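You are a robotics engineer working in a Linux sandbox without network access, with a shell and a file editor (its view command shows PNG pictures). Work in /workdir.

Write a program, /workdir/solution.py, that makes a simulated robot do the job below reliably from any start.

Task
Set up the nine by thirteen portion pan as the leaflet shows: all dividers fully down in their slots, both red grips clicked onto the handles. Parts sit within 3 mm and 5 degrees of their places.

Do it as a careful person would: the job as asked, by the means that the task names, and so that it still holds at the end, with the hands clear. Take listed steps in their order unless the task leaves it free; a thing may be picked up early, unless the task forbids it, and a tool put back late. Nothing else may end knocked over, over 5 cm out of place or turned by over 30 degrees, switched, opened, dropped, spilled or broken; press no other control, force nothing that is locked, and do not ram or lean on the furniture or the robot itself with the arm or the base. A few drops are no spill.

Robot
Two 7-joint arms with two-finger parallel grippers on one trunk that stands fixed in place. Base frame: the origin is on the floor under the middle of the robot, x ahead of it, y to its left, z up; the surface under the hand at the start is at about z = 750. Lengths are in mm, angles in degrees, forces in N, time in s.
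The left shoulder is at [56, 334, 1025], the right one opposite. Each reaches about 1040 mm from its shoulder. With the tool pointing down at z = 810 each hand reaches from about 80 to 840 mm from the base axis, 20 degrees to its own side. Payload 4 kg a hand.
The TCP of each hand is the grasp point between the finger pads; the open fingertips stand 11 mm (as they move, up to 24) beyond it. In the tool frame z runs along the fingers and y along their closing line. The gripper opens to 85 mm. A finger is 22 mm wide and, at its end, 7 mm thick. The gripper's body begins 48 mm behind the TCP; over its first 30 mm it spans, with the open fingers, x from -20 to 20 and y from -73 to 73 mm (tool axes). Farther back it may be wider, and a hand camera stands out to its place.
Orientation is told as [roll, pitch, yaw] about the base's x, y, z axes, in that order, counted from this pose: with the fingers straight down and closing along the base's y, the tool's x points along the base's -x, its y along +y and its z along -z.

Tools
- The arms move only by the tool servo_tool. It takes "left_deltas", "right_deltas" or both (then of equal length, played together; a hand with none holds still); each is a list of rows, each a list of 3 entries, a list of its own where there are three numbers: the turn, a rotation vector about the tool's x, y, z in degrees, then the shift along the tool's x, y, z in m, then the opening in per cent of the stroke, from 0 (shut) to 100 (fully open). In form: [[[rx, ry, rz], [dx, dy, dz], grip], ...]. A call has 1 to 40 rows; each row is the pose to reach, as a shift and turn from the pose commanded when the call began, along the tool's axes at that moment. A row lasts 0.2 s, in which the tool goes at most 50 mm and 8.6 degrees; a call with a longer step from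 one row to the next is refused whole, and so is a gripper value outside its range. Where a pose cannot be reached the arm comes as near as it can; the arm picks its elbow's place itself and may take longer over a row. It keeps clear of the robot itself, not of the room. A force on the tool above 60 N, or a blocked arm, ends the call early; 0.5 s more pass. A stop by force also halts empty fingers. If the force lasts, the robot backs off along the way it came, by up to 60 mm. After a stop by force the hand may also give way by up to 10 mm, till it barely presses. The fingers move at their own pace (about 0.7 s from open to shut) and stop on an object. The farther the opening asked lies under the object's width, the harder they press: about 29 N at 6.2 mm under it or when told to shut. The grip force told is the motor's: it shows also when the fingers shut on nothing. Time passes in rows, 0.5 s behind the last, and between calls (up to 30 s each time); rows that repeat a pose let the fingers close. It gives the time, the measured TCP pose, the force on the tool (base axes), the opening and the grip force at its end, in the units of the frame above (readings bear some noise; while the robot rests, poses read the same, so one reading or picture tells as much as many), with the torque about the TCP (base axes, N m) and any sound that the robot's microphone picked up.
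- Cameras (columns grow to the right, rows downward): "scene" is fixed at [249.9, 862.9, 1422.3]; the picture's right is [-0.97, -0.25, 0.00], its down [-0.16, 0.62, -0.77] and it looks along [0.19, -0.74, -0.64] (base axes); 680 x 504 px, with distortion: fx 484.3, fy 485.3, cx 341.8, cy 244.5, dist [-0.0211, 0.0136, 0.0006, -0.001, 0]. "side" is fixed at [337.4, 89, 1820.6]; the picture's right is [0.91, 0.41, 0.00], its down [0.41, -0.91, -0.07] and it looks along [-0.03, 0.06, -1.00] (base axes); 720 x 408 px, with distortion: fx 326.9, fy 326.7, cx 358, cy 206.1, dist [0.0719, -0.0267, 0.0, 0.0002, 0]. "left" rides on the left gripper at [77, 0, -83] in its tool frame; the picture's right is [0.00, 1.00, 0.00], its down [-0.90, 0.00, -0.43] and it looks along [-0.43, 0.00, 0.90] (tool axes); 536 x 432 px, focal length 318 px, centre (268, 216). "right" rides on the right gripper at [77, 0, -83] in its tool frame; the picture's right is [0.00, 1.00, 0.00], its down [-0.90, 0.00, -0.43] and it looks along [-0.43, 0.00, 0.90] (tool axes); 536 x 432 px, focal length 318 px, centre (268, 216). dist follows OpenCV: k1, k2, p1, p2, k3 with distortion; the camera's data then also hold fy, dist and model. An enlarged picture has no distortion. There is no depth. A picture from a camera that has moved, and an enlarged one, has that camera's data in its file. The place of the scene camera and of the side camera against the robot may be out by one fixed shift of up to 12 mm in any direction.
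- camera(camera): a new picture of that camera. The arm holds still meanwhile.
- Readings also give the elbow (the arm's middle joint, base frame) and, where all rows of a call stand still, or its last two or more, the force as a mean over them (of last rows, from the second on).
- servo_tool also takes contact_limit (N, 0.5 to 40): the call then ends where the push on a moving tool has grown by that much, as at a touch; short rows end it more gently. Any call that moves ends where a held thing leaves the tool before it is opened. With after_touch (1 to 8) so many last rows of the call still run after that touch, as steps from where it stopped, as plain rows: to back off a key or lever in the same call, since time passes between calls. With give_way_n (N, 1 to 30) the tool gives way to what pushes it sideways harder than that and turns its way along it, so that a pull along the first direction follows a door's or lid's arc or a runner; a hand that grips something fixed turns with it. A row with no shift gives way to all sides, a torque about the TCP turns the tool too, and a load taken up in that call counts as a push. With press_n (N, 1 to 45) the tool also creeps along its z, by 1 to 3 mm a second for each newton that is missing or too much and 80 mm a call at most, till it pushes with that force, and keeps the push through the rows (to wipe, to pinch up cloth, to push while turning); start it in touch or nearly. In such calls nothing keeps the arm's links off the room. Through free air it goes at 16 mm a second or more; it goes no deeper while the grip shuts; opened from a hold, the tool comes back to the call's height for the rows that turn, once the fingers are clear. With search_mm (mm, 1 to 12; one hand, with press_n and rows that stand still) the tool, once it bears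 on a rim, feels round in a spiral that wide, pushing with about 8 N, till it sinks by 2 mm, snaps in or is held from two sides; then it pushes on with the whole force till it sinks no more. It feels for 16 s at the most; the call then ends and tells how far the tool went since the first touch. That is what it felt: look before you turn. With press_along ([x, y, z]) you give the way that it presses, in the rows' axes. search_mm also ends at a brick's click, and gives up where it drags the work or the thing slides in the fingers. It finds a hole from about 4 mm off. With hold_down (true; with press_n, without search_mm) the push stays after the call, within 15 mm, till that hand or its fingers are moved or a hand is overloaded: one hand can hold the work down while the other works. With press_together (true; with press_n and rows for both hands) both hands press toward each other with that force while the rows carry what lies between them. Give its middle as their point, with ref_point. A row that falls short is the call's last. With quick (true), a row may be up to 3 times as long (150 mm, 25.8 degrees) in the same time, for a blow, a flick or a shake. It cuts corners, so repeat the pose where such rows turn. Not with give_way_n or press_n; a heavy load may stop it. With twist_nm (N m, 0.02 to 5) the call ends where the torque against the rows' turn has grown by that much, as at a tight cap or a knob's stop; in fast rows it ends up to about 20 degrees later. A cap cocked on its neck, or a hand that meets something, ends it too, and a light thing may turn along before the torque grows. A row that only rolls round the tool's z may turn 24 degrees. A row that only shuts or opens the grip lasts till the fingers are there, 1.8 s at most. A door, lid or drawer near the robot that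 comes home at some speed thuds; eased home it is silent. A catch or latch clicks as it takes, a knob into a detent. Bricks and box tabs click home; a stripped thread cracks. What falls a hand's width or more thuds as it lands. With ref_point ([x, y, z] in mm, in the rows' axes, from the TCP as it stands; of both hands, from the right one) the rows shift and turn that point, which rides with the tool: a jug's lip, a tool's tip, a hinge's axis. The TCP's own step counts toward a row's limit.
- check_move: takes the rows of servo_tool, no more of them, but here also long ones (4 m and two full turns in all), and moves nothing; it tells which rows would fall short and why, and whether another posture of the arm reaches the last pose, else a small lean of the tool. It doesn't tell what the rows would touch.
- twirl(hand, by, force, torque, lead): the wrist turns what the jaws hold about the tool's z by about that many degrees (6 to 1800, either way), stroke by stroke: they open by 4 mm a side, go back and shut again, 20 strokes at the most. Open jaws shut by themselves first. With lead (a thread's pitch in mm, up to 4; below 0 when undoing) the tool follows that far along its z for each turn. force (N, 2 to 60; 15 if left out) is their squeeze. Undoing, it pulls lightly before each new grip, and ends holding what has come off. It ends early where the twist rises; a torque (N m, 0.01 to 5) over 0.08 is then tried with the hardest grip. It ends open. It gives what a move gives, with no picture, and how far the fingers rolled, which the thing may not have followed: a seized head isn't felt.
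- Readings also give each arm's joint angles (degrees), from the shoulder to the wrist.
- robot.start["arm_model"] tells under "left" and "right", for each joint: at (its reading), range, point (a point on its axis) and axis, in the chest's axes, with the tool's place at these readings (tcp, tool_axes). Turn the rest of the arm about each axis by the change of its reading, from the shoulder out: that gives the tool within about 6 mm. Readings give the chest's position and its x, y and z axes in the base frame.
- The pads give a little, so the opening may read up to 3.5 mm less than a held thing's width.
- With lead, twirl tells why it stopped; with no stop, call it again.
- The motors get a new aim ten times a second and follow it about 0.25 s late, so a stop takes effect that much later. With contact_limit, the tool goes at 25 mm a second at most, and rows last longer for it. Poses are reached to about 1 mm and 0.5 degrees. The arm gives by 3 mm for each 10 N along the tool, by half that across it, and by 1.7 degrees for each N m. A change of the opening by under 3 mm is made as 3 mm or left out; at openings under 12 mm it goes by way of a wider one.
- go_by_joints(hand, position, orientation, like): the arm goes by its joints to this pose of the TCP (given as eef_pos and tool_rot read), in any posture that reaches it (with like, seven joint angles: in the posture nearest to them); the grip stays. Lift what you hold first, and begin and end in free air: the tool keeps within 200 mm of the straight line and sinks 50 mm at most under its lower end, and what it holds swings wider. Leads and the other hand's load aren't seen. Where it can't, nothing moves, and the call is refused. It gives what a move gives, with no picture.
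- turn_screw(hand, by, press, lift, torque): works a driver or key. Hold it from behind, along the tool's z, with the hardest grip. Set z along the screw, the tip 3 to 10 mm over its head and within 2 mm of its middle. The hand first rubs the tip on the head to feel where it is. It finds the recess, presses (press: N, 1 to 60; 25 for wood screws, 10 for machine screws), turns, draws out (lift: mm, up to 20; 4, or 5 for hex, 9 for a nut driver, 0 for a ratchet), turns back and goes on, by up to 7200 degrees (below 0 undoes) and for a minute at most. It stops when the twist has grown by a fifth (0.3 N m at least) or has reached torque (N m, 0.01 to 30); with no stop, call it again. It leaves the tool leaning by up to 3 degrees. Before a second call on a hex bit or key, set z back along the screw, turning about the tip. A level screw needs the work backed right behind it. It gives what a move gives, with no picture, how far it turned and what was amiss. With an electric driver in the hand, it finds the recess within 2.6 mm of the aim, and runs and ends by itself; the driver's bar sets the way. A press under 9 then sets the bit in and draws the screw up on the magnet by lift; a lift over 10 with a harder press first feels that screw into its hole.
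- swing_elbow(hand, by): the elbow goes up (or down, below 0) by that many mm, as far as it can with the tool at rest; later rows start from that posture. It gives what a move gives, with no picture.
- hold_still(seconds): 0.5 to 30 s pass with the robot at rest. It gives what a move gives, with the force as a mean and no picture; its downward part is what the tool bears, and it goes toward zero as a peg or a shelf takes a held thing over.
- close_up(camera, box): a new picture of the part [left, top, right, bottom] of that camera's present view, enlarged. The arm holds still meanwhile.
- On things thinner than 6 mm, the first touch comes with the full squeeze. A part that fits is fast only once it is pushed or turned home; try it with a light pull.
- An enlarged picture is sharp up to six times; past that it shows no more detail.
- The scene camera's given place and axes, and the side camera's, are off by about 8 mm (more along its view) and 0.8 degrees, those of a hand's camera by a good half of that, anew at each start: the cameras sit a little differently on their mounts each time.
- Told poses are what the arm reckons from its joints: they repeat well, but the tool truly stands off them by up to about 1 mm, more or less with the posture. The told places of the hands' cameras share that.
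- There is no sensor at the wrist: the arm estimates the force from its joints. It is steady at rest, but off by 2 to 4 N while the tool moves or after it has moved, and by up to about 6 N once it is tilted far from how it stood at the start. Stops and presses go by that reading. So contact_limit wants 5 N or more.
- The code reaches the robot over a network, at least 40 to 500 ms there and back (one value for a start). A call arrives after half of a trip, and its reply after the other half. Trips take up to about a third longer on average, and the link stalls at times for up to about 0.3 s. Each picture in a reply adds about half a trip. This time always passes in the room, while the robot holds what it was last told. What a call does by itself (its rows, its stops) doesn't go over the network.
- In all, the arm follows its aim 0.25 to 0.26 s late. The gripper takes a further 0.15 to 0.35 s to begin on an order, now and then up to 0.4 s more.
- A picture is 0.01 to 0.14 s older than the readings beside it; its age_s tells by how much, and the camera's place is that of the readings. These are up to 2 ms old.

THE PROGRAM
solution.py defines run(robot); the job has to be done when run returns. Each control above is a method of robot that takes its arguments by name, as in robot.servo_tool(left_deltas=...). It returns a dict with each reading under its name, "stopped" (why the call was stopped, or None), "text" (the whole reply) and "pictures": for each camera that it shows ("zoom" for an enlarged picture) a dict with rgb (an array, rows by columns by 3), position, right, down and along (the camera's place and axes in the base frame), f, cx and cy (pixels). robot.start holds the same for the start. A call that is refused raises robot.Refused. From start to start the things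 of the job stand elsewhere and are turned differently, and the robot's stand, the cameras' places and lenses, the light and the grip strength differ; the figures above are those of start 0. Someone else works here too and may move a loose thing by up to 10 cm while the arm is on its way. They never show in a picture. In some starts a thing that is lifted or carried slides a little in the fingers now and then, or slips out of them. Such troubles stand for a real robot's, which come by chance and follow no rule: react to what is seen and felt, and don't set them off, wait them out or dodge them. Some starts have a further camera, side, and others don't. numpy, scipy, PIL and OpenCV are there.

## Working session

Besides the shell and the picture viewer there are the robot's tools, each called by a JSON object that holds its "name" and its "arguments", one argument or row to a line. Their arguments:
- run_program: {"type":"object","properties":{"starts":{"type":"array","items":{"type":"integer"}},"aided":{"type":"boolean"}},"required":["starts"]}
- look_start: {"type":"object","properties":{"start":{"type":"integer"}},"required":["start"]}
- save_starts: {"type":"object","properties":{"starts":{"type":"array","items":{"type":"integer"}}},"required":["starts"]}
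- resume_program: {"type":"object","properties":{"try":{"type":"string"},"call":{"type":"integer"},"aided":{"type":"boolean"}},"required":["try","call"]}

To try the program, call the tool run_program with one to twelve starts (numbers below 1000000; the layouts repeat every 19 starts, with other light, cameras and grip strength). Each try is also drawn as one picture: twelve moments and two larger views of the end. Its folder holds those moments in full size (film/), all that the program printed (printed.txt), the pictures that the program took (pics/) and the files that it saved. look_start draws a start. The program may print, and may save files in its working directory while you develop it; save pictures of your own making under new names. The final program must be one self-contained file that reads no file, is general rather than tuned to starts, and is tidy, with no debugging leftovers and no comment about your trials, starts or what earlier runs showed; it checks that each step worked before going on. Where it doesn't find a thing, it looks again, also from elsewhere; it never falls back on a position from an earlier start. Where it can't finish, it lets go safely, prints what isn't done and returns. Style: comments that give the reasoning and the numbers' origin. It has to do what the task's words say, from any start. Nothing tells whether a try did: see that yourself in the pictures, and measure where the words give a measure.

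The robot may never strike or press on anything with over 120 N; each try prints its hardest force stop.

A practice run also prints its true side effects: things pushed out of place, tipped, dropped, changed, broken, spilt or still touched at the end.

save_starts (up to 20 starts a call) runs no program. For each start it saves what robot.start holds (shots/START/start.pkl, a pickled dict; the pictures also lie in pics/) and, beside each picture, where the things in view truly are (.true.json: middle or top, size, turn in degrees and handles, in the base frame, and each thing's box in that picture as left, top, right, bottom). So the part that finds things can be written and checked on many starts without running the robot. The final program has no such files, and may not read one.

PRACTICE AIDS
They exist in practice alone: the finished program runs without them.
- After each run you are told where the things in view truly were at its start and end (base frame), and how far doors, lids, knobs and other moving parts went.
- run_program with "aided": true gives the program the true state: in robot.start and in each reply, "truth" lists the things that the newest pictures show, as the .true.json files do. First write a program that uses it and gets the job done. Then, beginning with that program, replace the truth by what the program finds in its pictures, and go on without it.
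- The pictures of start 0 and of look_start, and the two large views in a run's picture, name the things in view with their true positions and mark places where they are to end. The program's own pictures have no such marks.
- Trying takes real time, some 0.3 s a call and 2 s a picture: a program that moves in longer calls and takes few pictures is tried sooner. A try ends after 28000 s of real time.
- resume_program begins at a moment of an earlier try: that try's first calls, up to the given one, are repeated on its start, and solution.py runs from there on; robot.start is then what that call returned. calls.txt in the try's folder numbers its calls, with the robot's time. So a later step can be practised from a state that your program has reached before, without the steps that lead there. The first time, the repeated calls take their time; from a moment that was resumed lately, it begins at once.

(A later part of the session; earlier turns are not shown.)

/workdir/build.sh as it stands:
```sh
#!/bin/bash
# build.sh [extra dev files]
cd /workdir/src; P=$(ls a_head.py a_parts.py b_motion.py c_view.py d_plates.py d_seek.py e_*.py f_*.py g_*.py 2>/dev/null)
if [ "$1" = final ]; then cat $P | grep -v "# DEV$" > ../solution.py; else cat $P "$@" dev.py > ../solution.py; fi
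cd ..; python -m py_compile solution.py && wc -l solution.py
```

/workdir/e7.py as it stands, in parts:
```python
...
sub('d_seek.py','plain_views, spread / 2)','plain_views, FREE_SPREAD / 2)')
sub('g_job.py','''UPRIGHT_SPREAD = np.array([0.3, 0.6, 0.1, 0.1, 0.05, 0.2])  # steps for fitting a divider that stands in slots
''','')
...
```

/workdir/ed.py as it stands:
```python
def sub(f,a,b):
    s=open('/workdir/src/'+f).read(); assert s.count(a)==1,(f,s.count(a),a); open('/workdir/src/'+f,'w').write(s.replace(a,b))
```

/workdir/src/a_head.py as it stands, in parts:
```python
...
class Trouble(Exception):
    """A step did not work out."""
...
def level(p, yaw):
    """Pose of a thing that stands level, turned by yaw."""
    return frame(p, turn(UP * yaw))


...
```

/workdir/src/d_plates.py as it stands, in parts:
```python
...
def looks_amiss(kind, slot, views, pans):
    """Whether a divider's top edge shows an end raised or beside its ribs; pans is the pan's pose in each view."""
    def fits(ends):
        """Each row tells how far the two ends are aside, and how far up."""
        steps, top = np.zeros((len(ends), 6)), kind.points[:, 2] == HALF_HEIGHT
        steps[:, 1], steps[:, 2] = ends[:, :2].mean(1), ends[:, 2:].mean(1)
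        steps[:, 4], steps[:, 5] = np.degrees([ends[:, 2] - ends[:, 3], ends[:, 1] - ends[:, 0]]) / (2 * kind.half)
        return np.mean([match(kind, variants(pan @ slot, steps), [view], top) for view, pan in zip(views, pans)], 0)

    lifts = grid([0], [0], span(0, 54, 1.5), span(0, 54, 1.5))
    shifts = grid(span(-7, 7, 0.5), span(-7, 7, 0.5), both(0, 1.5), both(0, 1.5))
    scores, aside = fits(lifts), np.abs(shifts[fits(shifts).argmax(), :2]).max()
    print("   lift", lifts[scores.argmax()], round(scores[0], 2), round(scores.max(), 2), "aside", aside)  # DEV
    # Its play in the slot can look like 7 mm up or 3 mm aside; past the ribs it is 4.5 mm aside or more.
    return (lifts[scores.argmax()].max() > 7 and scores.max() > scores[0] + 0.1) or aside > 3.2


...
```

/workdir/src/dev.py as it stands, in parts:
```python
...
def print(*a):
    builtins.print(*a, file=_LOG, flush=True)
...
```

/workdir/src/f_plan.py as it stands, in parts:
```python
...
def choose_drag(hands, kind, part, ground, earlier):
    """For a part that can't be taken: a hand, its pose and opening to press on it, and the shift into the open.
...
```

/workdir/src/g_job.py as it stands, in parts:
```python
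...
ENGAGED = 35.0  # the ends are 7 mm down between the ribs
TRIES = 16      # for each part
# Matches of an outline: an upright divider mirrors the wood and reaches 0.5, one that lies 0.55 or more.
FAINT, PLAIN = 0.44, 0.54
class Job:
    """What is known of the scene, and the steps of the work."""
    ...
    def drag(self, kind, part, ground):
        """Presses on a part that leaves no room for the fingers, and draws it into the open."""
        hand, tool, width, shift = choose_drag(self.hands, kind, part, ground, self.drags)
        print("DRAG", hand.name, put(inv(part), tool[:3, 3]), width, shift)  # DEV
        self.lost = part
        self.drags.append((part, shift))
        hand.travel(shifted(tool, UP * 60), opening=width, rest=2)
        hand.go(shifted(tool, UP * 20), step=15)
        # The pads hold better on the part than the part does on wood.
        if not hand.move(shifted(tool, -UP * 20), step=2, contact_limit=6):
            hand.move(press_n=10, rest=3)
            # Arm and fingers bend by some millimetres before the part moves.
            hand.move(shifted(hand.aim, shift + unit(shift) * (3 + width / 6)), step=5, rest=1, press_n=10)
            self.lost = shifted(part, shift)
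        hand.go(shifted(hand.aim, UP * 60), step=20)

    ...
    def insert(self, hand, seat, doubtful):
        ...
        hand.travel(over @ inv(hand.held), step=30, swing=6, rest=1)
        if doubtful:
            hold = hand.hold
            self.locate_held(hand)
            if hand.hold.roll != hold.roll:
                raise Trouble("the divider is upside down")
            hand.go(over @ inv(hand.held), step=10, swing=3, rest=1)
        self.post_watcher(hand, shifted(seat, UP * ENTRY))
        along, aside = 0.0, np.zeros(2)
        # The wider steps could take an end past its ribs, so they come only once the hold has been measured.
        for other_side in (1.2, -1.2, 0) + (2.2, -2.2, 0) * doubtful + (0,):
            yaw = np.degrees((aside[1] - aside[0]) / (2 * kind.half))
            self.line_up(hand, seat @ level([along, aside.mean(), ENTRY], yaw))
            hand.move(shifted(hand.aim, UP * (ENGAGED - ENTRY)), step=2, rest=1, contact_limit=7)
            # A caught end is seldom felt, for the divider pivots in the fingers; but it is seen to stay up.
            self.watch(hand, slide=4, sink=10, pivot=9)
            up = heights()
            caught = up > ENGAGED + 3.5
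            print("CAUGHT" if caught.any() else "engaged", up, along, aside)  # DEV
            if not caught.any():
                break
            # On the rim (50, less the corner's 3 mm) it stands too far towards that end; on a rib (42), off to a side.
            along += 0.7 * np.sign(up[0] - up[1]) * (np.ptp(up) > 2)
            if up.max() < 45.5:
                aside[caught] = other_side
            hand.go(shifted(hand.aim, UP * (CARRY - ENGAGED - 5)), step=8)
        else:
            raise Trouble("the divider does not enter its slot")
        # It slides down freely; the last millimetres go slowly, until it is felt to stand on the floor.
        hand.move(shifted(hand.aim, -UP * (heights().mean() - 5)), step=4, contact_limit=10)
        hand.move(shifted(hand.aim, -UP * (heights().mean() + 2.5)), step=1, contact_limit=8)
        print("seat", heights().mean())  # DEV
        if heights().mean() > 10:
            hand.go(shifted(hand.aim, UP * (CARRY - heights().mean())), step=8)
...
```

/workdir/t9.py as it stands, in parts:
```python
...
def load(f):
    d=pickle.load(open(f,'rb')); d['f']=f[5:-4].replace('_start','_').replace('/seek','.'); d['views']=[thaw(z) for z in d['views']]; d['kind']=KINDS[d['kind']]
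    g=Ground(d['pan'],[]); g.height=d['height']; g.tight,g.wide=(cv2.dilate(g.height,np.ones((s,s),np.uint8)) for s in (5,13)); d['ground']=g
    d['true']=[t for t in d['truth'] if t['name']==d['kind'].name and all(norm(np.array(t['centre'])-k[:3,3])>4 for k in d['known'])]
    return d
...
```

```bash
cd /workdir && python - <<'EOF'
from ed import sub
sub('g_job.py','''        along, aside = 0.0, np.zeros(2)
        # The wider steps could take an end past its ribs, so they come only once the hold has been measured.
        for other_side in (1.2, -1.2, 0) + (2.2, -2.2, 0) * doubtful + (0,):
            yaw''','''        along, on_rib, caught = 0.0, np.zeros(2, int), np.zeros(2, bool)
        # The wider steps could take an end past its ribs, so they come only once the hold has been measured.
        sides = np.array([0, 1.2, -1.2] + [2.2, -2.2] * doubtful)
        for _ in range(len(sides) + 2):
            aside = sides[on_rib % len(sides)]
            yaw''')
sub('g_job.py','''            caught = up > ENGAGED + 3.5
''','''            before, caught = caught, up > ENGAGED + 3.5
''')
sub('g_job.py','''            along += 0.7 * np.sign(up[0] - up[1]) * (np.ptp(up) > 2)
            if up.max() < 45.5:
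                aside[caught] = other_side
''','''            # A rib may look as high as the rim; but the rim never takes both ends, and seldom the same one twice.
            along += 0.7 * np.sign(up[0] - up[1]) * (np.ptp(up) > 2)
            on_rib += caught & ((up < 45.5) | caught.all() | before)
''')
sub('g_job.py','''        hand, tool, width, shift = choose_drag(self.hands, kind, part, ground, self.drags)
''','''        if len(self.drags) >= DRAGS:
            raise Trouble(f"the {kind.name} lies where the fingers can't take it")
        hand, tool, width, shift = choose_drag(self.hands, kind, part, ground, self.drags)
''')
sub('g_job.py','TRIES = 16      # for each part','TRIES = 16      # for each part\nDRAGS = 28      # of one part; under a handle it may move only a little each time')
sub('d_plates.py','past the ribs it is 4.5 mm aside or more','past the ribs it is 5 mm aside or more')
EOF
cat > src/x_beside.py <<'EOF'


_insert = Job.insert
_count = {}
def _beside(self, hand, seat, doubtful):
    n = len(self.done)
    _count[n] = _count.get(n, 0) + 1
    if self.link.robot.n > 1300: raise RuntimeError("too long")
    if _count[n] < 3:
        rng = np.random.default_rng(int(abs(self.pan[0, 3] // 20 * 7 + self.pan[1, 3] // 20)) * 10 + n)
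        s = rng.choice([-1, 1]) * 2.2
        a, b = [(s, 0), (s, s), (s, s), (0, s), (s, -s)][rng.integers(5)]
        print("FORCED aside", n, a, b)
        seat = seat @ level([0, (a + b) / 2, 0], np.degrees((b - a) / (2 * hand.load.half)))
    _insert(self, hand, seat, doubtful)
Job.insert = _beside
TRIES, DRAGS = 6, 6
EOF
./build.sh x_beside.py
```

```text
2406 solution.py
```

{"name": "run_program", "arguments": {
  "starts": [23,24,25,26],
  "aided": true
}}

```text
start 23: the program ran to its end; ended at 988 s after 562 calls; force stops 0; side effects: none; picture: runs/050_start23/film.png
truly, at the start (base frame, mm): portion pan middle [599.0, -41.0, 789.0], turned -90.0 degrees; long divider middle [549.0, 292.0, 793.0], turned 0.0 degrees; long divider middle [549.0, 252.0, 793.0], turned 0.0 degrees; long divider middle [549.0, 212.0, 793.0], turned 0.0 degrees; short divider middle [491.0, -291.0, 793.0], turned 0.0 degrees; short divider middle [491.0, -321.0, 793.0], turned 0.0 degrees; short divider middle [491.0, -351.0, 793.0], turned 0.0 degrees; short divider middle [491.0, -381.0, 793.0], turned 0.0 degrees; short divider middle [491.0, -411.0, 793.0], turned 0.0 degrees; short divider middle [491.0, -441.0, 793.0], turned 0.0 degrees; silicone grip middle [397.0, 99.0, 771.0], turned -16.0 degrees; silicone grip middle [448.0, -135.0, 771.0], turned 13.0 degrees; short divider holder middle [491.0, -366.0, 773.0], turned -90.0 degrees; long divider holder middle [549.0, 252.0, 773.0], turned -90.0 degrees; beech pastry board middle [549.0, -63.0, 756.0], turned -90.0 degrees
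truly, at the end (base frame, mm): portion pan middle [600.0, -41.0, 789.0], turned -90.0 degrees; long divider middle [542.0, -41.0, 789.0], turned -90.0 degrees; long divider middle [599.0, -41.0, 789.0], turned -90.0 degrees; long divider middle [657.0, -41.0, 789.0], turned -90.0 degrees; short divider middle [600.0, 78.0, 789.0], turned 0.0 degrees; short divider middle [600.0, 30.0, 789.0], turned 0.0 degrees; short divider middle [599.0, -18.0, 789.0], turned 0.0 degrees; short divider middle [599.0, -65.0, 789.0], turned 0.0 degrees; short divider middle [600.0, -111.0, 789.0], turned 0.0 degrees; short divider middle [599.0, -159.0, 789.0], turned 0.0 degrees; silicone grip middle [600.0, 159.0, 812.0], turned -90.0 degrees; silicone grip middle [599.0, -241.0, 812.0], turned 90.0 degrees; short divider holder middle [491.0, -366.0, 773.0], turned -90.0 degrees; plastic measure middle [610.0, -734.0, 753.0], turned 178.0 degrees
the grip is no longer where it was; trying again
All nine dividers are down in their slots and both grips have clicked on.

start 24: the program ran to its end; ended at 1085 s after 521 calls; force stops 0; side effects: none; picture: runs/050_start24/film.png
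truly, at the start (base frame, mm): portion pan middle [498.0, 202.0, 789.0], turned -89.0 degrees; long divider middle [444.0, 535.0, 793.0], turned 1.0 degrees; long divider middle [445.0, 495.0, 793.0], turned 1.0 degrees; long divider middle [445.0, 455.0, 793.0], turned 1.0 degrees; short divider middle [394.0, -49.0, 793.0], turned 1.0 degrees; short divider middle [394.0, -79.0, 793.0], turned 1.0 degrees; short divider middle [394.0, -109.0, 793.0], turned 1.0 degrees; short divider middle [395.0, -139.0, 793.0], turned 1.0 degrees; short divider middle [395.0, -169.0, 793.0], turned 1.0 degrees; short divider middle [396.0, -199.0, 793.0], turned 1.0 degrees; silicone grip middle [317.0, 246.0, 771.0], turned -44.0 degrees; silicone grip middle [302.0, 56.0, 771.0], turned -176.0 degrees; short divider holder middle [395.0, -124.0, 773.0], turned -89.0 degrees; beech pastry board middle [449.0, 180.0, 756.0], turned -89.0 degrees; long divider holder middle [445.0, 495.0, 773.0], turned -89.0 degrees; pan leaflet middle [773.0, 181.0, 883.0], turned -97.0 degrees
truly, at the end (base frame, mm): portion pan middle [499.0, 202.0, 789.0], turned -89.0 degrees; long divider middle [443.0, 202.0, 789.0], turned -89.0 degrees; long divider middle [500.0, 202.0, 789.0], turned -89.0 degrees; long divider middle [557.0, 203.0, 789.0], turned -89.0 degrees; short divider middle [498.0, 320.0, 789.0], turned 1.0 degrees; short divider middle [499.0, 272.0, 789.0], turned 1.0 degrees; short divider middle [500.0, 225.0, 789.0], turned 1.0 degrees; short divider middle [500.0, 179.0, 789.0], turned 1.0 degrees; short divider middle [501.0, 131.0, 789.0], turned 1.0 degrees; short divider middle [501.0, 84.0, 789.0], turned 1.0 degrees; silicone grip middle [497.0, 402.0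, 812.0], turned -89.0 degrees; silicone grip middle [502.0, 2.0, 812.0], turned -89.0 degrees; long divider holder middle [445.0, 495.0, 773.0], turned -89.0 degrees; plastic measure middle [510.0, -534.0, 753.0], turned 178.0 degrees; plastic measure middle [670.0, -642.0, 753.0], turned -5.0 degrees; plastic measure middle [690.0, -511.0, 752.0], turned 10.0 degrees
All nine dividers are down in their slots and both grips have clicked on.

start 25: the program ran to its end; ended at 872 s after 487 calls; force stops 0; side effects: none; picture: runs/050_start25/film.png
truly, at the start (base frame, mm): portion pan middle [595.0, 34.0, 789.0], turned -90.0 degrees; long divider middle [547.0, 368.0, 793.0], turned 0.0 degrees; long divider middle [547.0, 328.0, 793.0], turned 0.0 degrees; long divider middle [547.0, 288.0, 793.0], turned 0.0 degrees; short divider middle [486.0, -215.0, 793.0], turned 0.0 degrees; short divider middle [485.0, -245.0, 793.0], turned 0.0 degrees; short divider middle [485.0, -275.0, 793.0], turned 0.0 degrees; short divider middle [485.0, -305.0, 793.0], turned 0.0 degrees; short divider middle [485.0, -335.0, 793.0], turned 0.0 degrees; short divider middle [485.0, -365.0, 793.0], turned 0.0 degrees; silicone grip middle [386.0, 135.0, 771.0], turned 17.0 degrees; silicone grip middle [418.0, -19.0, 771.0], turned -59.0 degrees; short divider holder middle [485.0, -290.0, 773.0], turned -90.0 degrees; long divider holder middle [547.0, 328.0, 773.0], turned -90.0 degrees; beech pastry board middle [545.0, 13.0, 756.0], turned -90.0 degrees
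truly, at the end (base frame, mm): portion pan middle [596.0, 34.0, 789.0], turned -90.0 degrees; long divider middle [539.0, 34.0, 789.0], turned -90.0 degrees; long divider middle [597.0, 34.0, 789.0], turned -90.0 degrees; long divider middle [654.0, 34.0, 789.0], turned -90.0 degrees; short divider middle [597.0, 151.0, 789.0], turned 0.0 degrees; short divider middle [596.0, 104.0, 789.0], turned 0.0 degrees; short divider middle [597.0, 57.0, 789.0], turned 0.0 degrees; short divider middle [597.0, 10.0, 789.0], turned 0.0 degrees; short divider middle [596.0, -37.0, 789.0], turned 0.0 degrees; short divider middle [596.0, -84.0, 789.0], turned 0.0 degrees; silicone grip middle [597.0, 234.0, 812.0], turned 90.0 degrees; silicone grip middle [596.0, -166.0, 812.0], turned -91.0 degrees; plastic measure middle [610.0, -684.0, 753.0], turned 178.0 degrees; long divider holder middle [547.0, 329.0, 773.0], turned -90.0 degrees; short divider holder middle [485.0, -290.0, 773.0], turned -90.0 degrees
All nine dividers are down in their slots and both grips have clicked on.

start 26: the program ran to its end; ended at 1158 s after 571 calls; force stops 0; side effects: none; picture: runs/050_start26/film.png
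truly, at the start (base frame, mm): portion pan middle [498.0, 48.0, 789.0], turned -89.0 degrees; long divider middle [443.0, 380.0, 793.0], turned 1.0 degrees; long divider middle [444.0, 340.0, 793.0], turned 1.0 degrees; long divider middle [444.0, 300.0, 793.0], turned 1.0 degrees; short divider middle [393.0, -204.0, 793.0], turned 1.0 degrees; short divider middle [393.0, -234.0, 793.0], turned 1.0 degrees; short divider middle [393.0, -264.0, 793.0], turned 1.0 degrees; short divider middle [394.0, -294.0, 793.0], turned 1.0 degrees; short divider middle [394.0, -324.0, 793.0], turned 1.0 degrees; short divider middle [395.0, -354.0, 793.0], turned 1.0 degrees; silicone grip middle [275.0, 124.0, 771.0], turned 1.0 degrees; silicone grip middle [294.0, -141.0, 771.0], turned -128.0 degrees; short divider holder middle [394.0, -279.0, 773.0], turned -89.0 degrees; beech pastry board middle [448.0, 25.0, 756.0], turned -89.0 degrees; long divider holder middle [444.0, 340.0, 773.0], turned -89.0 degrees; pan leaflet middle [787.0, 37.0, 883.0], turned -92.0 degrees
truly, at the end (base frame, mm): portion pan middle [498.0, 47.0, 789.0], turned -89.0 degrees; long divider middle [441.0, 46.0, 789.0], turned -89.0 degrees; long divider middle [498.0, 47.0, 789.0], turned -89.0 degrees; long divider middle [555.0, 48.0, 789.0], turned -89.0 degrees; short divider middle [497.0, 165.0, 789.0], turned 1.0 degrees; short divider middle [497.0, 117.0, 789.0], turned 1.0 degrees; short divider middle [497.0, 71.0, 789.0], turned 1.0 degrees; short divider middle [498.0, 23.0, 789.0], turned 1.0 degrees; short divider middle [499.0, -24.0, 789.0], turned 1.0 degrees; short divider middle [500.0, -71.0, 789.0], turned 1.0 degrees; silicone grip middle [496.0, 247.0, 812.0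], turned 91.0 degrees; silicone grip middle [500.0, -153.0, 812.0], turned -89.0 degrees; plastic measure middle [510.0, -684.0, 753.0], turned 178.0 degrees; long divider holder middle [444.0, 342.0, 773.0], turned -89.0 degrees; plastic measure middle [690.0, -660.0, 752.0], turned 10.0 degrees; plastic measure middle [670.0, -792.0, 753.0], turned -5.0 degrees
the divider does not enter its slot; trying again
All nine dividers are down in their slots and both grips have clicked on.
```

```bash
cd /workdir && for r in 23 24 25 26; do grep -E "^(FORCED aside|CAUGHT|engaged)" runs/050_start$r/log.txt | awk '/^FORCED/{printf "\n%s(%s,%s): ",$3,$4,$5} /^CAUGHT/{gsub(/[][]/," "); printf "%d/%d ",$2,$3} /^engaged/{printf "ok"}' | grep "/" | tr '\n' '|'; echo; done; grep -h "aside [0-9.]*$" runs/050_*/log.txt | grep lift | awk '{print $NF}' | sort | uniq -c | tr '\n' ' '
```

```text
3(2.2,2.2): 44/44 44/44 ok|5(0,2.2): 33/45 21/43 49/26 ok|6(-2.2,2.2): 41/46 37/46 ok|8(2.2,2.2): 34/45 45/45 44/45 ok|
0(2.2,-2.2): 45/45 45/24 ok|3(0,2.2): 43/44 45/45 ok|4(2.2,2.2): 45/43 44/45 ok|6(2.2,2.2): 44/46 45/45 ok|
2(2.2,2.2): 45/26 45/25 ok|4(-2.2,-2.2): 47/37 44/45 26/48 29/45 ok|6(-2.2,-2.2): 45/31 ok|
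1(2.2,2.2): 45/24 44/45 24/45 44/25 44/26 |1(2.2,2.2): 43/45 43/45 ok|5(2.2,2.2): 39/46 45/44 ok|8(-2.2,-2.2): 46/30 45/29 30/50 ok|
      3 0.0       7 0.5      12 1.0       9 1.5       5 2.0 
```

```bash
cd /workdir && ./build.sh final && python lint.py; awk 'length>120' solution.py; cp solution.py old/final_051.py; rm -rf old/src_051; cp -r src old/src_051; diff old/final_043.py solution.py | grep '^>'
```

```text
2316 solution.py
['                print(f"{trouble}; trying again")', '                    print(f"{trouble}; trying again")', '            print(f"a {kind.name} looks out of its place; trying again")', '                print(trouble)', '        print("All nine dividers are down in their slots and both grips have clicked on.")', '        print(f"Stopped, as {trouble}. Not in place: {\', \'.join(missing)}.")']
> def looks_amiss(kind, slot, views, pans):
>     """Whether a divider's top edge shows an end raised or beside its ribs; pans is the pan's pose in each view."""
>     def fits(ends):
>         """Each row tells how far the two ends are aside, and how far up."""
>         steps, top = np.zeros((len(ends), 6)), kind.points[:, 2] == HALF_HEIGHT
>         steps[:, 1], steps[:, 2] = ends[:, :2].mean(1), ends[:, 2:].mean(1)
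>         steps[:, 4], steps[:, 5] = np.degrees([ends[:, 2] - ends[:, 3], ends[:, 1] - ends[:, 0]]) / (2 * kind.half)
>         return np.mean([match(kind, variants(pan @ slot, steps), [view], top) for view, pan in zip(views, pans)], 0)
> 
>     lifts = grid([0], [0], span(0, 54, 1.5), span(0, 54, 1.5))
>     shifts = grid(span(-7, 7, 0.5), span(-7, 7, 0.5), both(0, 1.5), both(0, 1.5))
>     scores, aside = fits(lifts), np.abs(shifts[fits(shifts).argmax(), :2]).max()
>     # Its play in the slot can look like 7 mm up or 3 mm aside; past the ribs it is 5 mm aside or more.
>     return (lifts[scores.argmax()].max() > 7 and scores.max() > scores[0] + 0.1) or aside > 3.2
> DRAGS = 28      # of one part; under a handle it may move only a little each time
>         if len(self.drags) >= DRAGS:
>             raise Trouble(f"the {kind.name} lies where the fingers can't take it")
>         along, on_rib, caught = 0.0, np.zeros(2, int), np.zeros(2, bool)
>         # The wider steps could take an end past its ribs, so they come only once the hold has been measured.
>         sides = np.array([0, 1.2, -1.2] + [2.2, -2.2] * doubtful)
>         for _ in range(len(sides) + 2):
>             aside = sides[on_rib % len(sides)]
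>             before, caught = caught, up > ENGAGED + 3.5
>             # A rib may look as high as the rim; but the rim never takes both ends, and seldom the same one twice.
>             on_rib += caught & ((up < 45.5) | caught.all() | before)
>         """Looks at the dividers from both sides; returns the slots of those that do not seem to sit right."""
>         return [slot for slot in kind.slots if looks_amiss(kind, slot, views, pans)]
>         """Puts in all parts of this kind; a divider that then does not look right is done again."""
>             print(f"a {kind.name} looks out of its place; trying again")
```

{"name": "run_program", "arguments": {
  "starts": [6001,6002,6003,6004,6005,6006,6007,6008,6009,6010]
}}

```text
start 6001: the program ran to its end; ended at 997 s after 478 calls; force stops 0; side effects: none; picture: runs/051_start6001/film.png
truly, at the start (base frame, mm): portion pan middle [645.0, -20.0, 789.0], turned -89.0 degrees; long divider middle [592.0, 313.0, 793.0], turned 1.0 degrees; long divider middle [592.0, 273.0, 793.0], turned 1.0 degrees; long divider middle [593.0, 233.0, 793.0], turned 1.0 degrees; short divider middle [540.0, -271.0, 793.0], turned 1.0 degrees; short divider middle [540.0, -301.0, 793.0], turned 1.0 degrees; short divider middle [541.0, -331.0, 793.0], turned 1.0 degrees; short divider middle [541.0, -361.0, 793.0], turned 1.0 degrees; short divider middle [541.0, -391.0, 793.0], turned 1.0 degrees; short divider middle [542.0, -421.0, 793.0], turned 1.0 degrees; silicone grip middle [455.0, 75.0, 771.0], turned -123.0 degrees; silicone grip middle [437.0, -85.0, 771.0], turned 152.0 degrees; long divider holder middle [592.0, 273.0, 773.0], turned -89.0 degrees; short divider holder middle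 [541.0, -346.0, 773.0], turned -89.0 degrees; beech pastry board middle [596.0, -42.0, 756.0], turned -89.0 degrees; pan leaflet middle [924.0, 110.0, 883.0], turned -86.0 degrees
truly, at the end (base frame, mm): portion pan middle [646.0, -20.0, 789.0], turned -89.0 degrees; long divider middle [589.0, -20.0, 789.0], turned -89.0 degrees; long divider middle [647.0, -20.0, 789.0], turned -89.0 degrees; long divider middle [704.0, -19.0, 789.0], turned -89.0 degrees; short divider middle [645.0, 98.0, 789.0], turned 1.0 degrees; short divider middle [646.0, 51.0, 789.0], turned 1.0 degrees; short divider middle [646.0, 3.0, 789.0], turned 1.0 degrees; short divider middle [647.0, -43.0, 789.0], turned 1.0 degrees; short divider middle [648.0, -91.0, 789.0], turned 1.0 degrees; short divider middle [647.0, -138.0, 789.0], turned 1.0 degrees; silicone grip middle [644.0, 180.0, 812.0], turned -89.0 degrees; silicone grip middle [648.0, -220.0, 812.0], turned 91.0 degrees; short divider holder middle [541.0, -345.0, 773.0], turned -89.0 degrees; plastic measure middle [660.0, -684.0, 753.0], turned 178.0 degrees
a short divider slipped out of the right hand; trying again
a short divider slipped out of the right hand; trying again
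All nine dividers are down in their slots and both grips have clicked on.

start 6002: the program ran to its end; ended at 922 s after 430 calls; force stops 0; side effects: none; picture: runs/051_start6002/film.png
truly, at the start (base frame, mm): portion pan middle [595.0, 93.0, 789.0], turned -90.0 degrees; long divider middle [545.0, 426.0, 793.0], turned 0.0 degrees; long divider middle [545.0, 386.0, 793.0], turned 0.0 degrees; long divider middle [545.0, 346.0, 793.0], turned 0.0 degrees; short divider middle [487.0, -157.0, 793.0], turned 0.0 degrees; short divider middle [487.0, -187.0, 793.0], turned 0.0 degrees; short divider middle [487.0, -217.0, 793.0], turned 0.0 degrees; short divider middle [487.0, -247.0, 793.0], turned 0.0 degrees; short divider middle [487.0, -277.0, 793.0], turned 0.0 degrees; short divider middle [487.0, -307.0, 793.0], turned 0.0 degrees; silicone grip middle [409.0, 116.0, 771.0], turned -91.0 degrees; silicone grip middle [407.0, -64.0, 771.0], turned -37.0 degrees; short divider holder middle [487.0, -232.0, 773.0], turned -90.0 degrees; long divider holder middle [545.0, 386.0, 773.0], turned -90.0 degrees; beech pastry board middle [545.0, 71.0, 756.0], turned -90.0 degrees; pan leaflet middle [850.0, 116.0, 883.0], turned -92.0 degrees
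truly, at the end (base frame, mm): portion pan middle [596.0, 93.0, 789.0], turned -90.0 degrees; long divider middle [539.0, 93.0, 789.0], turned -90.0 degrees; long divider middle [596.0, 93.0, 789.0], turned -90.0 degrees; long divider middle [654.0, 93.0, 789.0], turned -90.0 degrees; short divider middle [597.0, 212.0, 789.0], turned 0.0 degrees; short divider middle [597.0, 164.0, 789.0], turned 0.0 degrees; short divider middle [596.0, 117.0, 789.0], turned 0.0 degrees; short divider middle [596.0, 70.0, 789.0], turned 0.0 degrees; short divider middle [596.0, 23.0, 789.0], turned 0.0 degrees; short divider middle [597.0, -25.0, 789.0], turned 0.0 degrees; silicone grip middle [596.0, 293.0, 812.0], turned -90.0 degrees; silicone grip middle [596.0, -107.0, 812.0], turned -90.0 degrees; plastic measure middle [610.0, -634.0, 753.0], turned 178.0 degrees; long divider holder middle [545.0, 386.0, 773.0], turned -90.0 degrees
All nine dividers are down in their slots and both grips have clicked on.

start 6003: the program ran to its end; ended at 993 s after 480 calls; force stops 0; side effects: none; picture: runs/051_start6003/film.png
truly, at the start (base frame, mm): portion pan middle [507.0, 190.0, 789.0], turned -90.0 degrees; long divider middle [457.0, 523.0, 793.0], turned 0.0 degrees; long divider middle [457.0, 483.0, 793.0], turned 0.0 degrees; long divider middle [457.0, 443.0, 793.0], turned 0.0 degrees; short divider middle [399.0, -60.0, 793.0], turned 0.0 degrees; short divider middle [399.0, -90.0, 793.0], turned 0.0 degrees; short divider middle [399.0, -120.0, 793.0], turned 0.0 degrees; short divider middle [399.0, -150.0, 793.0], turned 0.0 degrees; short divider middle [399.0, -180.0, 793.0], turned 0.0 degrees; short divider middle [399.0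, -210.0, 793.0], turned 0.0 degrees; silicone grip middle [306.0, 273.0, 771.0], turned 127.0 degrees; silicone grip middle [314.0, 134.0, 771.0], turned -29.0 degrees; short divider holder middle [399.0, -135.0, 773.0], turned -90.0 degrees; beech pastry board middle [457.0, 168.0, 756.0], turned -90.0 degrees; long divider holder middle [457.0, 483.0, 773.0], turned -90.0 degrees; pan leaflet middle [771.0, 131.0, 883.0], turned -92.0 degrees
truly, at the end (base frame, mm): portion pan middle [509.0, 190.0, 789.0], turned -90.0 degrees; long divider middle [452.0, 190.0, 789.0], turned -90.0 degrees; long divider middle [509.0, 190.0, 789.0], turned -90.0 degrees; long divider middle [566.0, 190.0, 789.0], turned -90.0 degrees; short divider middle [509.0, 308.0, 789.0], turned 0.0 degrees; short divider middle [509.0, 261.0, 789.0], turned 0.0 degrees; short divider middle [509.0, 214.0, 789.0], turned 0.0 degrees; short divider middle [509.0, 166.0, 789.0], turned 0.0 degrees; short divider middle [509.0, 119.0, 789.0], turned 0.0 degrees; short divider middle [510.0, 73.0, 789.0], turned 0.0 degrees; silicone grip middle [508.0, 390.0, 812.0], turned 90.0 degrees; silicone grip middle [509.0, -10.0, 812.0], turned -90.0 degrees; long divider holder middle [457.0, 483.0, 773.0], turned -90.0 degrees; plastic measure middle [510.0, -534.0, 753.0], turned 178.0 degrees; plastic measure middle [690.0, -511.0, 752.0], turned 10.0 degrees
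All nine dividers are down in their slots and both grips have clicked on.

start 6004: the program ran to its end; ended at 1208 s after 448 calls; force stops 0; side effects: none; picture: runs/051_start6004/film.png
truly, at the start (base frame, mm): portion pan middle [448.0, 162.0, 789.0], turned -89.0 degrees; long divider middle [392.0, 494.0, 793.0], turned 1.0 degrees; long divider middle [393.0, 454.0, 793.0], turned 1.0 degrees; long divider middle [394.0, 414.0, 793.0], turned 1.0 degrees; short divider middle [345.0, -90.0, 793.0], turned 1.0 degrees; short divider middle [345.0, -120.0, 793.0], turned 1.0 degrees; short divider middle [346.0, -150.0, 793.0], turned 1.0 degrees; short divider middle [346.0, -180.0, 793.0], turned 1.0 degrees; short divider middle [347.0, -210.0, 793.0], turned 1.0 degrees; short divider middle [347.0, -240.0, 793.0], turned 1.0 degrees; silicone grip middle [260.0, 293.0, 771.0], turned -131.0 degrees; silicone grip middle [250.0, 74.0, 771.0], turned -130.0 degrees; short divider holder middle [346.0, -165.0, 773.0], turned -89.0 degrees; beech pastry board middle [399.0, 139.0, 756.0], turned -89.0 degrees; long divider holder middle [393.0, 454.0, 773.0], turned -89.0 degrees; pan leaflet middle [741.0, 198.0, 883.0], turned -99.0 degrees
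truly, at the end (base frame, mm): portion pan middle [448.0, 163.0, 789.0], turned -89.0 degrees; long divider middle [391.0, 162.0, 789.0], turned -89.0 degrees; long divider middle [448.0, 163.0, 789.0], turned -89.0 degrees; long divider middle [505.0, 164.0, 789.0], turned -89.0 degrees; short divider middle [446.0, 281.0, 789.0], turned 1.0 degrees; short divider middle [447.0, 233.0, 789.0], turned 1.0 degrees; short divider middle [448.0, 187.0, 789.0], turned 1.0 degrees; short divider middle [449.0, 139.0, 789.0], turned 1.0 degrees; short divider middle [450.0, 92.0, 789.0], turned 1.0 degrees; short divider middle [451.0, 45.0, 789.0], turned 1.0 degrees; silicone grip middle [445.0, 362.0, 812.0], turned -89.0 degrees; silicone grip middle [452.0, -37.0, 812.0], turned -89.0 degrees; plastic measure middle [460.0, -584.0, 753.0], turned 178.0 degrees; long divider holder middle [393.0, 456.0, 773.0], turned -89.0 degrees; plastic measure middle [640.0, -561.0, 752.0], turned 10.0 degrees; plastic measure middle [620.0, -692.0, 753.0], turned -5.0 degrees
All nine dividers are down in their slots and both grips have clicked on.

start 6005: the program ran to its end; ended at 813 s after 423 calls; force stops 0; side effects: none; picture: runs/051_start6005/film.png
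truly, at the start (base frame, mm): portion pan middle [604.0, 19.0, 789.0], turned -90.0 degrees; long divider middle [554.0, 352.0, 793.0], turned 0.0 degrees; long divider middle [554.0, 312.0, 793.0], turned 0.0 degrees; long divider middle [554.0, 272.0, 793.0], turned 0.0 degrees; short divider middle [496.0, -231.0, 793.0], turned 0.0 degrees; short divider middle [496.0, -261.0, 793.0], turned 0.0 degrees; short divider middle [496.0, -291.0, 793.0], turned 0.0 degrees; short divider middle [496.0, -321.0, 793.0], turned 0.0 degrees; short divider middle [496.0, -351.0, 793.0], turned 0.0 degrees; short divider middle [496.0, -381.0, 793.0], turned 0.0 degrees; silicone grip middle [386.0, 35.0, 771.0], turned 167.0 degrees; silicone grip middle [419.0, -88.0, 771.0], turned 0.0 degrees; beech pastry board middle [554.0, -3.0, 756.0], turned -90.0 degrees; long divider holder middle [554.0, 312.0, 773.0], turned -90.0 degrees; short divider holder middle [496.0, -306.0, 773.0], turned -90.0 degrees; pan leaflet middle [874.0, -46.0, 883.0], turned -92.0 degrees
truly, at the end (base frame, mm): portion pan middle [605.0, 18.0, 789.0], turned -90.0 degrees; long divider middle [548.0, 18.0, 789.0], turned -90.0 degrees; long divider middle [605.0, 18.0, 789.0], turned -90.0 degrees; long divider middle [662.0, 18.0, 789.0], turned -90.0 degrees; short divider middle [605.0, 136.0, 789.0], turned 0.0 degrees; short divider middle [605.0, 89.0, 789.0], turned 0.0 degrees; short divider middle [605.0, 41.0, 789.0], turned 0.0 degrees; short divider middle [605.0, -6.0, 789.0], turned 0.0 degrees; short divider middle [606.0, -53.0, 789.0], turned 0.0 degrees; short divider middle [606.0, -100.0, 789.0], turned 0.0 degrees; silicone grip middle [605.0, 218.0, 812.0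], turned 90.0 degrees; silicone grip middle [605.0, -182.0, 812.0], turned -90.0 degrees; plastic measure middle [610.0, -684.0, 753.0], turned 178.0 degrees; short divider holder middle [496.0, -311.0, 773.0], turned -90.0 degrees; long divider holder middle [554.0, 311.0, 773.0], turned -90.0 degrees
All nine dividers are down in their slots and both grips have clicked on.

start 6006: the program ran to its end; ended at 1019 s after 447 calls; force stops 0; side effects: none; picture: runs/051_start6006/film.png
truly, at the start (base frame, mm): portion pan middle [492.0, 10.0, 789.0], turned -90.0 degrees; long divider middle [443.0, 343.0, 793.0], turned 0.0 degrees; long divider middle [443.0, 303.0, 793.0], turned 0.0 degrees; long divider middle [443.0, 263.0, 793.0], turned 0.0 degrees; short divider middle [384.0, -240.0, 793.0], turned 0.0 degrees; short divider middle [383.0, -270.0, 793.0], turned 0.0 degrees; short divider middle [383.0, -300.0, 793.0], turned 0.0 degrees; short divider middle [383.0, -330.0, 793.0], turned 0.0 degrees; short divider middle [383.0, -360.0, 793.0], turned 0.0 degrees; short divider middle [383.0, -390.0, 793.0], turned 0.0 degrees; silicone grip middle [288.0, 75.0, 771.0], turned 24.0 degrees; silicone grip middle [295.0, -31.0, 771.0], turned -100.0 degrees; short divider holder middle [383.0, -315.0, 773.0], turned -90.0 degrees; beech pastry board middle [442.0, -12.0, 756.0], turned -90.0 degrees; long divider holder middle [443.0, 303.0, 773.0], turned -90.0 degrees; pan leaflet middle [747.0, -22.0, 883.0], turned -90.0 degrees
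truly, at the end (base frame, mm): portion pan middle [493.0, 10.0, 789.0], turned -90.0 degrees; long divider middle [436.0, 10.0, 789.0], turned -90.0 degrees; long divider middle [493.0, 10.0, 789.0], turned -90.0 degrees; long divider middle [551.0, 9.0, 789.0], turned -90.0 degrees; short divider middle [494.0, 127.0, 789.0], turned 0.0 degrees; short divider middle [494.0, 80.0, 789.0], turned 0.0 degrees; short divider middle [494.0, 33.0, 789.0], turned 0.0 degrees; short divider middle [493.0, -13.0, 789.0], turned 0.0 degrees; short divider middle [493.0, -61.0, 789.0], turned 0.0 degrees; short divider middle [493.0, -108.0, 789.0], turned 0.0 degrees; silicone grip middle [494.0, 210.0, 812.0], turned 90.0 degrees; silicone grip middle [492.0, -190.0, 812.0], turned -90.0 degrees; plastic measure middle [510.0, -734.0, 753.0], turned 178.0 degrees; short divider holder middle [383.0, -315.0, 773.0], turned -90.0 degrees; plastic measure middle [690.0, -710.0, 752.0], turned 10.0 degrees; long divider holder middle [443.0, 303.0, 773.0], turned -90.0 degrees
the short divider is not where it was in the fingers; trying again
All nine dividers are down in their slots and both grips have clicked on.

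start 6007: the program ran to its end; ended at 1195 s after 444 calls; force stops 0; side effects: none; picture: runs/051_start6007/film.png
truly, at the start (base frame, mm): portion pan middle [450.0, 94.0, 789.0], turned -90.0 degrees; long divider middle [400.0, 427.0, 793.0], turned 0.0 degrees; long divider middle [400.0, 387.0, 793.0], turned 0.0 degrees; long divider middle [400.0, 347.0, 793.0], turned 0.0 degrees; short divider middle [342.0, -156.0, 793.0], turned 0.0 degrees; short divider middle [342.0, -186.0, 793.0], turned 0.0 degrees; short divider middle [342.0, -216.0, 793.0], turned 0.0 degrees; short divider middle [342.0, -246.0, 793.0], turned 0.0 degrees; short divider middle [342.0, -276.0, 793.0], turned 0.0 degrees; short divider middle [343.0, -306.0, 793.0], turned 0.0 degrees; silicone grip middle [240.0, 180.0, 771.0], turned 140.0 degrees; silicone grip middle [253.0, 5.0, 771.0], turned 137.0 degrees; short divider holder middle [342.0, -231.0, 773.0], turned -90.0 degrees; beech pastry board middle [400.0, 72.0, 756.0], turned -90.0 degrees; long divider holder middle [400.0, 387.0, 773.0], turned -90.0 degrees; pan leaflet middle [744.0, 179.0, 883.0], turned -85.0 degrees
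truly, at the end (base frame, mm): portion pan middle [451.0, 94.0, 789.0], turned -90.0 degrees; long divider middle [394.0, 94.0, 789.0], turned -90.0 degrees; long divider middle [450.0, 94.0, 789.0], turned -90.0 degrees; long divider middle [508.0, 94.0, 789.0], turned -90.0 degrees; short divider middle [450.0, 212.0, 789.0], turned 0.0 degrees; short divider middle [451.0, 165.0, 789.0], turned 0.0 degrees; short divider middle [451.0, 118.0, 789.0], turned 0.0 degrees; short divider middle [451.0, 70.0, 789.0], turned 0.0 degrees; short divider middle [451.0, 23.0, 789.0], turned 0.0 degrees; short divider middle [450.0, -24.0, 789.0], turned 0.0 degrees; silicone grip middle [451.0, 294.0, 812.0], turned 90.0 degrees; silicone grip middle [451.0, -106.0, 812.0], turned 90.0 degrees; plastic measure middle [460.0, -584.0, 753.0], turned 178.0 degrees; long divider holder middle [400.0, 388.0, 773.0], turned -90.0 degrees; plastic measure middle [640.0, -560.0, 752.0], turned 10.0 degrees; plastic measure middle [620.0, -692.0, 753.0], turned -5.0 degrees
All nine dividers are down in their slots and both grips have clicked on.

start 6008: the program ran to its end; ended at 854 s after 422 calls; force stops 0; side effects: none; picture: runs/051_start6008/film.png
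truly, at the start (base frame, mm): portion pan middle [599.0, -41.0, 789.0], turned -90.0 degrees; long divider middle [550.0, 292.0, 793.0], turned 0.0 degrees; long divider middle [550.0, 252.0, 793.0], turned 0.0 degrees; long divider middle [549.0, 212.0, 793.0], turned 0.0 degrees; short divider middle [491.0, -291.0, 793.0], turned 0.0 degrees; short divider middle [491.0, -321.0, 793.0], turned 0.0 degrees; short divider middle [491.0, -351.0, 793.0], turned 0.0 degrees; short divider middle [491.0, -381.0, 793.0], turned 0.0 degrees; short divider middle [491.0, -411.0, 793.0], turned 0.0 degrees; short divider middle [491.0, -441.0, 793.0], turned 0.0 degrees; silicone grip middle [397.0, 99.0, 771.0], turned -16.0 degrees; silicone grip middle [448.0, -135.0, 771.0], turned 13.0 degrees; long divider holder middle [550.0, 252.0, 773.0], turned -90.0 degrees; short divider holder middle [491.0, -366.0, 773.0], turned -90.0 degrees; beech pastry board middle [549.0, -63.0, 756.0], turned -90.0 degrees
truly, at the end (base frame, mm): portion pan middle [600.0, -41.0, 789.0], turned -90.0 degrees; long divider middle [543.0, -41.0, 789.0], turned -90.0 degrees; long divider middle [600.0, -41.0, 789.0], turned -90.0 degrees; long divider middle [657.0, -41.0, 789.0], turned -90.0 degrees; short divider middle [601.0, 77.0, 789.0], turned 0.0 degrees; short divider middle [601.0, 30.0, 789.0], turned 0.0 degrees; short divider middle [600.0, -17.0, 789.0], turned 0.0 degrees; short divider middle [600.0, -65.0, 789.0], turned 0.0 degrees; short divider middle [600.0, -112.0, 789.0], turned 0.0 degrees; short divider middle [600.0, -159.0, 789.0], turned 0.0 degrees; silicone grip middle [601.0, 159.0, 812.0], turned -90.0 degrees; silicone grip middle [599.0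, -241.0, 812.0], turned 90.0 degrees; short divider holder middle [491.0, -366.0, 773.0], turned -90.0 degrees; plastic measure middle [610.0, -734.0, 753.0], turned 178.0 degrees
All nine dividers are down in their slots and both grips have clicked on.

start 6009: the program ran to its end; ended at 1228 s after 473 calls; force stops 0; side effects: none; picture: runs/051_start6009/film.png
truly, at the start (base frame, mm): portion pan middle [498.0, 202.0, 789.0], turned -89.0 degrees; long divider middle [444.0, 535.0, 793.0], turned 1.0 degrees; long divider middle [445.0, 495.0, 793.0], turned 1.0 degrees; long divider middle [445.0, 455.0, 793.0], turned 1.0 degrees; short divider middle [394.0, -49.0, 793.0], turned 1.0 degrees; short divider middle [394.0, -79.0, 793.0], turned 1.0 degrees; short divider middle [394.0, -109.0, 793.0], turned 1.0 degrees; short divider middle [395.0, -139.0, 793.0], turned 1.0 degrees; short divider middle [395.0, -169.0, 793.0], turned 1.0 degrees; short divider middle [396.0, -199.0, 793.0], turned 1.0 degrees; silicone grip middle [317.0, 246.0, 771.0], turned -44.0 degrees; silicone grip middle [302.0, 56.0, 771.0], turned -176.0 degrees; short divider holder middle [395.0, -124.0, 773.0], turned -89.0 degrees; long divider holder middle [445.0, 495.0, 773.0], turned -89.0 degrees; beech pastry board middle [449.0, 180.0, 756.0], turned -89.0 degrees
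truly, at the end (base frame, mm): portion pan middle [499.0, 203.0, 789.0], turned -89.0 degrees; long divider middle [442.0, 202.0, 789.0], turned -89.0 degrees; long divider middle [499.0, 203.0, 789.0], turned -89.0 degrees; long divider middle [556.0, 203.0, 789.0], turned -89.0 degrees; short divider middle [498.0, 321.0, 789.0], turned 1.0 degrees; short divider middle [498.0, 274.0, 789.0], turned 1.0 degrees; short divider middle [499.0, 226.0, 789.0], turned 1.0 degrees; short divider middle [499.0, 179.0, 789.0], turned 1.0 degrees; short divider middle [500.0, 132.0, 789.0], turned 1.0 degrees; short divider middle [501.0, 84.0, 789.0], turned 1.0 degrees; silicone grip middle [496.0, 403.0, 812.0], turned -89.0 degrees; silicone grip middle [501.0, 3.0, 812.0], turned -89.0 degrees; long divider holder middle [445.0, 496.0, 773.0], turned -89.0 degrees; plastic measure middle [510.0, -534.0, 753.0], turned 178.0 degrees; plastic measure middle [670.0, -642.0, 753.0], turned -5.0 degrees; plastic measure middle [690.0, -511.0, 752.0], turned 10.0 degrees
a long divider slipped out of the left hand; trying again
All nine dividers are down in their slots and both grips have clicked on.

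start 6010: the program ran to its end; ended at 830 s after 420 calls; force stops 0; side effects: none; picture: runs/051_start6010/film.png
truly, at the start (base frame, mm): portion pan middle [595.0, 34.0, 789.0], turned -90.0 degrees; long divider middle [547.0, 368.0, 793.0], turned 0.0 degrees; long divider middle [547.0, 328.0, 793.0], turned 0.0 degrees; long divider middle [547.0, 288.0, 793.0], turned 0.0 degrees; short divider middle [486.0, -215.0, 793.0], turned 0.0 degrees; short divider middle [485.0, -245.0, 793.0], turned 0.0 degrees; short divider middle [485.0, -275.0, 793.0], turned 0.0 degrees; short divider middle [485.0, -305.0, 793.0], turned 0.0 degrees; short divider middle [485.0, -335.0, 793.0], turned 0.0 degrees; short divider middle [485.0, -365.0, 793.0], turned 0.0 degrees; silicone grip middle [386.0, 135.0, 771.0], turned 17.0 degrees; silicone grip middle [418.0, -19.0, 771.0], turned -59.0 degrees; short divider holder middle [485.0, -290.0, 773.0], turned -90.0 degrees; long divider holder middle [547.0, 328.0, 773.0], turned -90.0 degrees; beech pastry board middle [545.0, 13.0, 756.0], turned -90.0 degrees
truly, at the end (base frame, mm): portion pan middle [596.0, 34.0, 789.0], turned -90.0 degrees; long divider middle [539.0, 35.0, 789.0], turned -90.0 degrees; long divider middle [596.0, 34.0, 789.0], turned -90.0 degrees; long divider middle [654.0, 34.0, 789.0], turned -90.0 degrees; short divider middle [597.0, 153.0, 789.0], turned 0.0 degrees; short divider middle [597.0, 105.0, 789.0], turned 0.0 degrees; short divider middle [597.0, 58.0, 789.0], turned 0.0 degrees; short divider middle [597.0, 11.0, 789.0], turned 0.0 degrees; short divider middle [596.0, -37.0, 789.0], turned 0.0 degrees; short divider middle [596.0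, -84.0, 789.0], turned 0.0 degrees; silicone grip middle [598.0, 234.0, 812.0], turned 90.0 degrees; silicone grip middle [595.0, -166.0, 812.0], turned -91.0 degrees; plastic measure middle [610.0, -684.0, 753.0], turned 178.0 degrees; long divider holder middle [547.0, 328.0, 773.0], turned -90.0 degrees; short divider holder middle [485.0, -290.0, 773.0], turned -90.0 degrees
All nine dividers are down in their slots and both grips have clicked on.
```

```bash
cd /workdir && cmp solution.py old/final_051.py && echo same && python3 -m py_compile solution.py && wc -l solution.py && grep -nE "open\(|pickle|truth|imwrite|\.save\(" solution.py; head -40 solution.py
```

```text
same
2316 solution.py
"""Sets up the portion pan as its leaflet shows: three long dividers, six short ones, two red grips.

The slots leave about a millimetre of play, less than the cameras' told places are off. So the hand
cameras are first calibrated on the pan's rim, and while one hand lowers a divider the other one
watches it. Each divider is then felt to be down at both ends; each grip has to be heard to click and
seen on its handle. A part that slips or is moved is sought in the pictures and taken from where it lies.

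Lengths are in mm, angles in degrees, forces in N; poses are 4 x 4 matrices in the base frame.
The weights in the costs only rank choices; what must not happen is ruled out by separate limits.
"""
import copy
import functools
import itertools

import cv2
import numpy as np
from scipy import ndimage
from scipy.optimize import least_squares
from scipy.spatial import ConvexHull, cKDTree
from scipy.spatial.transform import Rotation

X, Y, UP = np.eye(3)


class Trouble(Exception):
    """A step did not work out."""


class Dropped(Trouble):
    """The fingers have lost what they held."""

    def __init__(self, message, hand):
        super().__init__(message)
        self.hand = hand


# ---------------------------------------------------------------- geometry

def turn(vector):
    """Rotation matrix of a rotation vector in degrees."""
```

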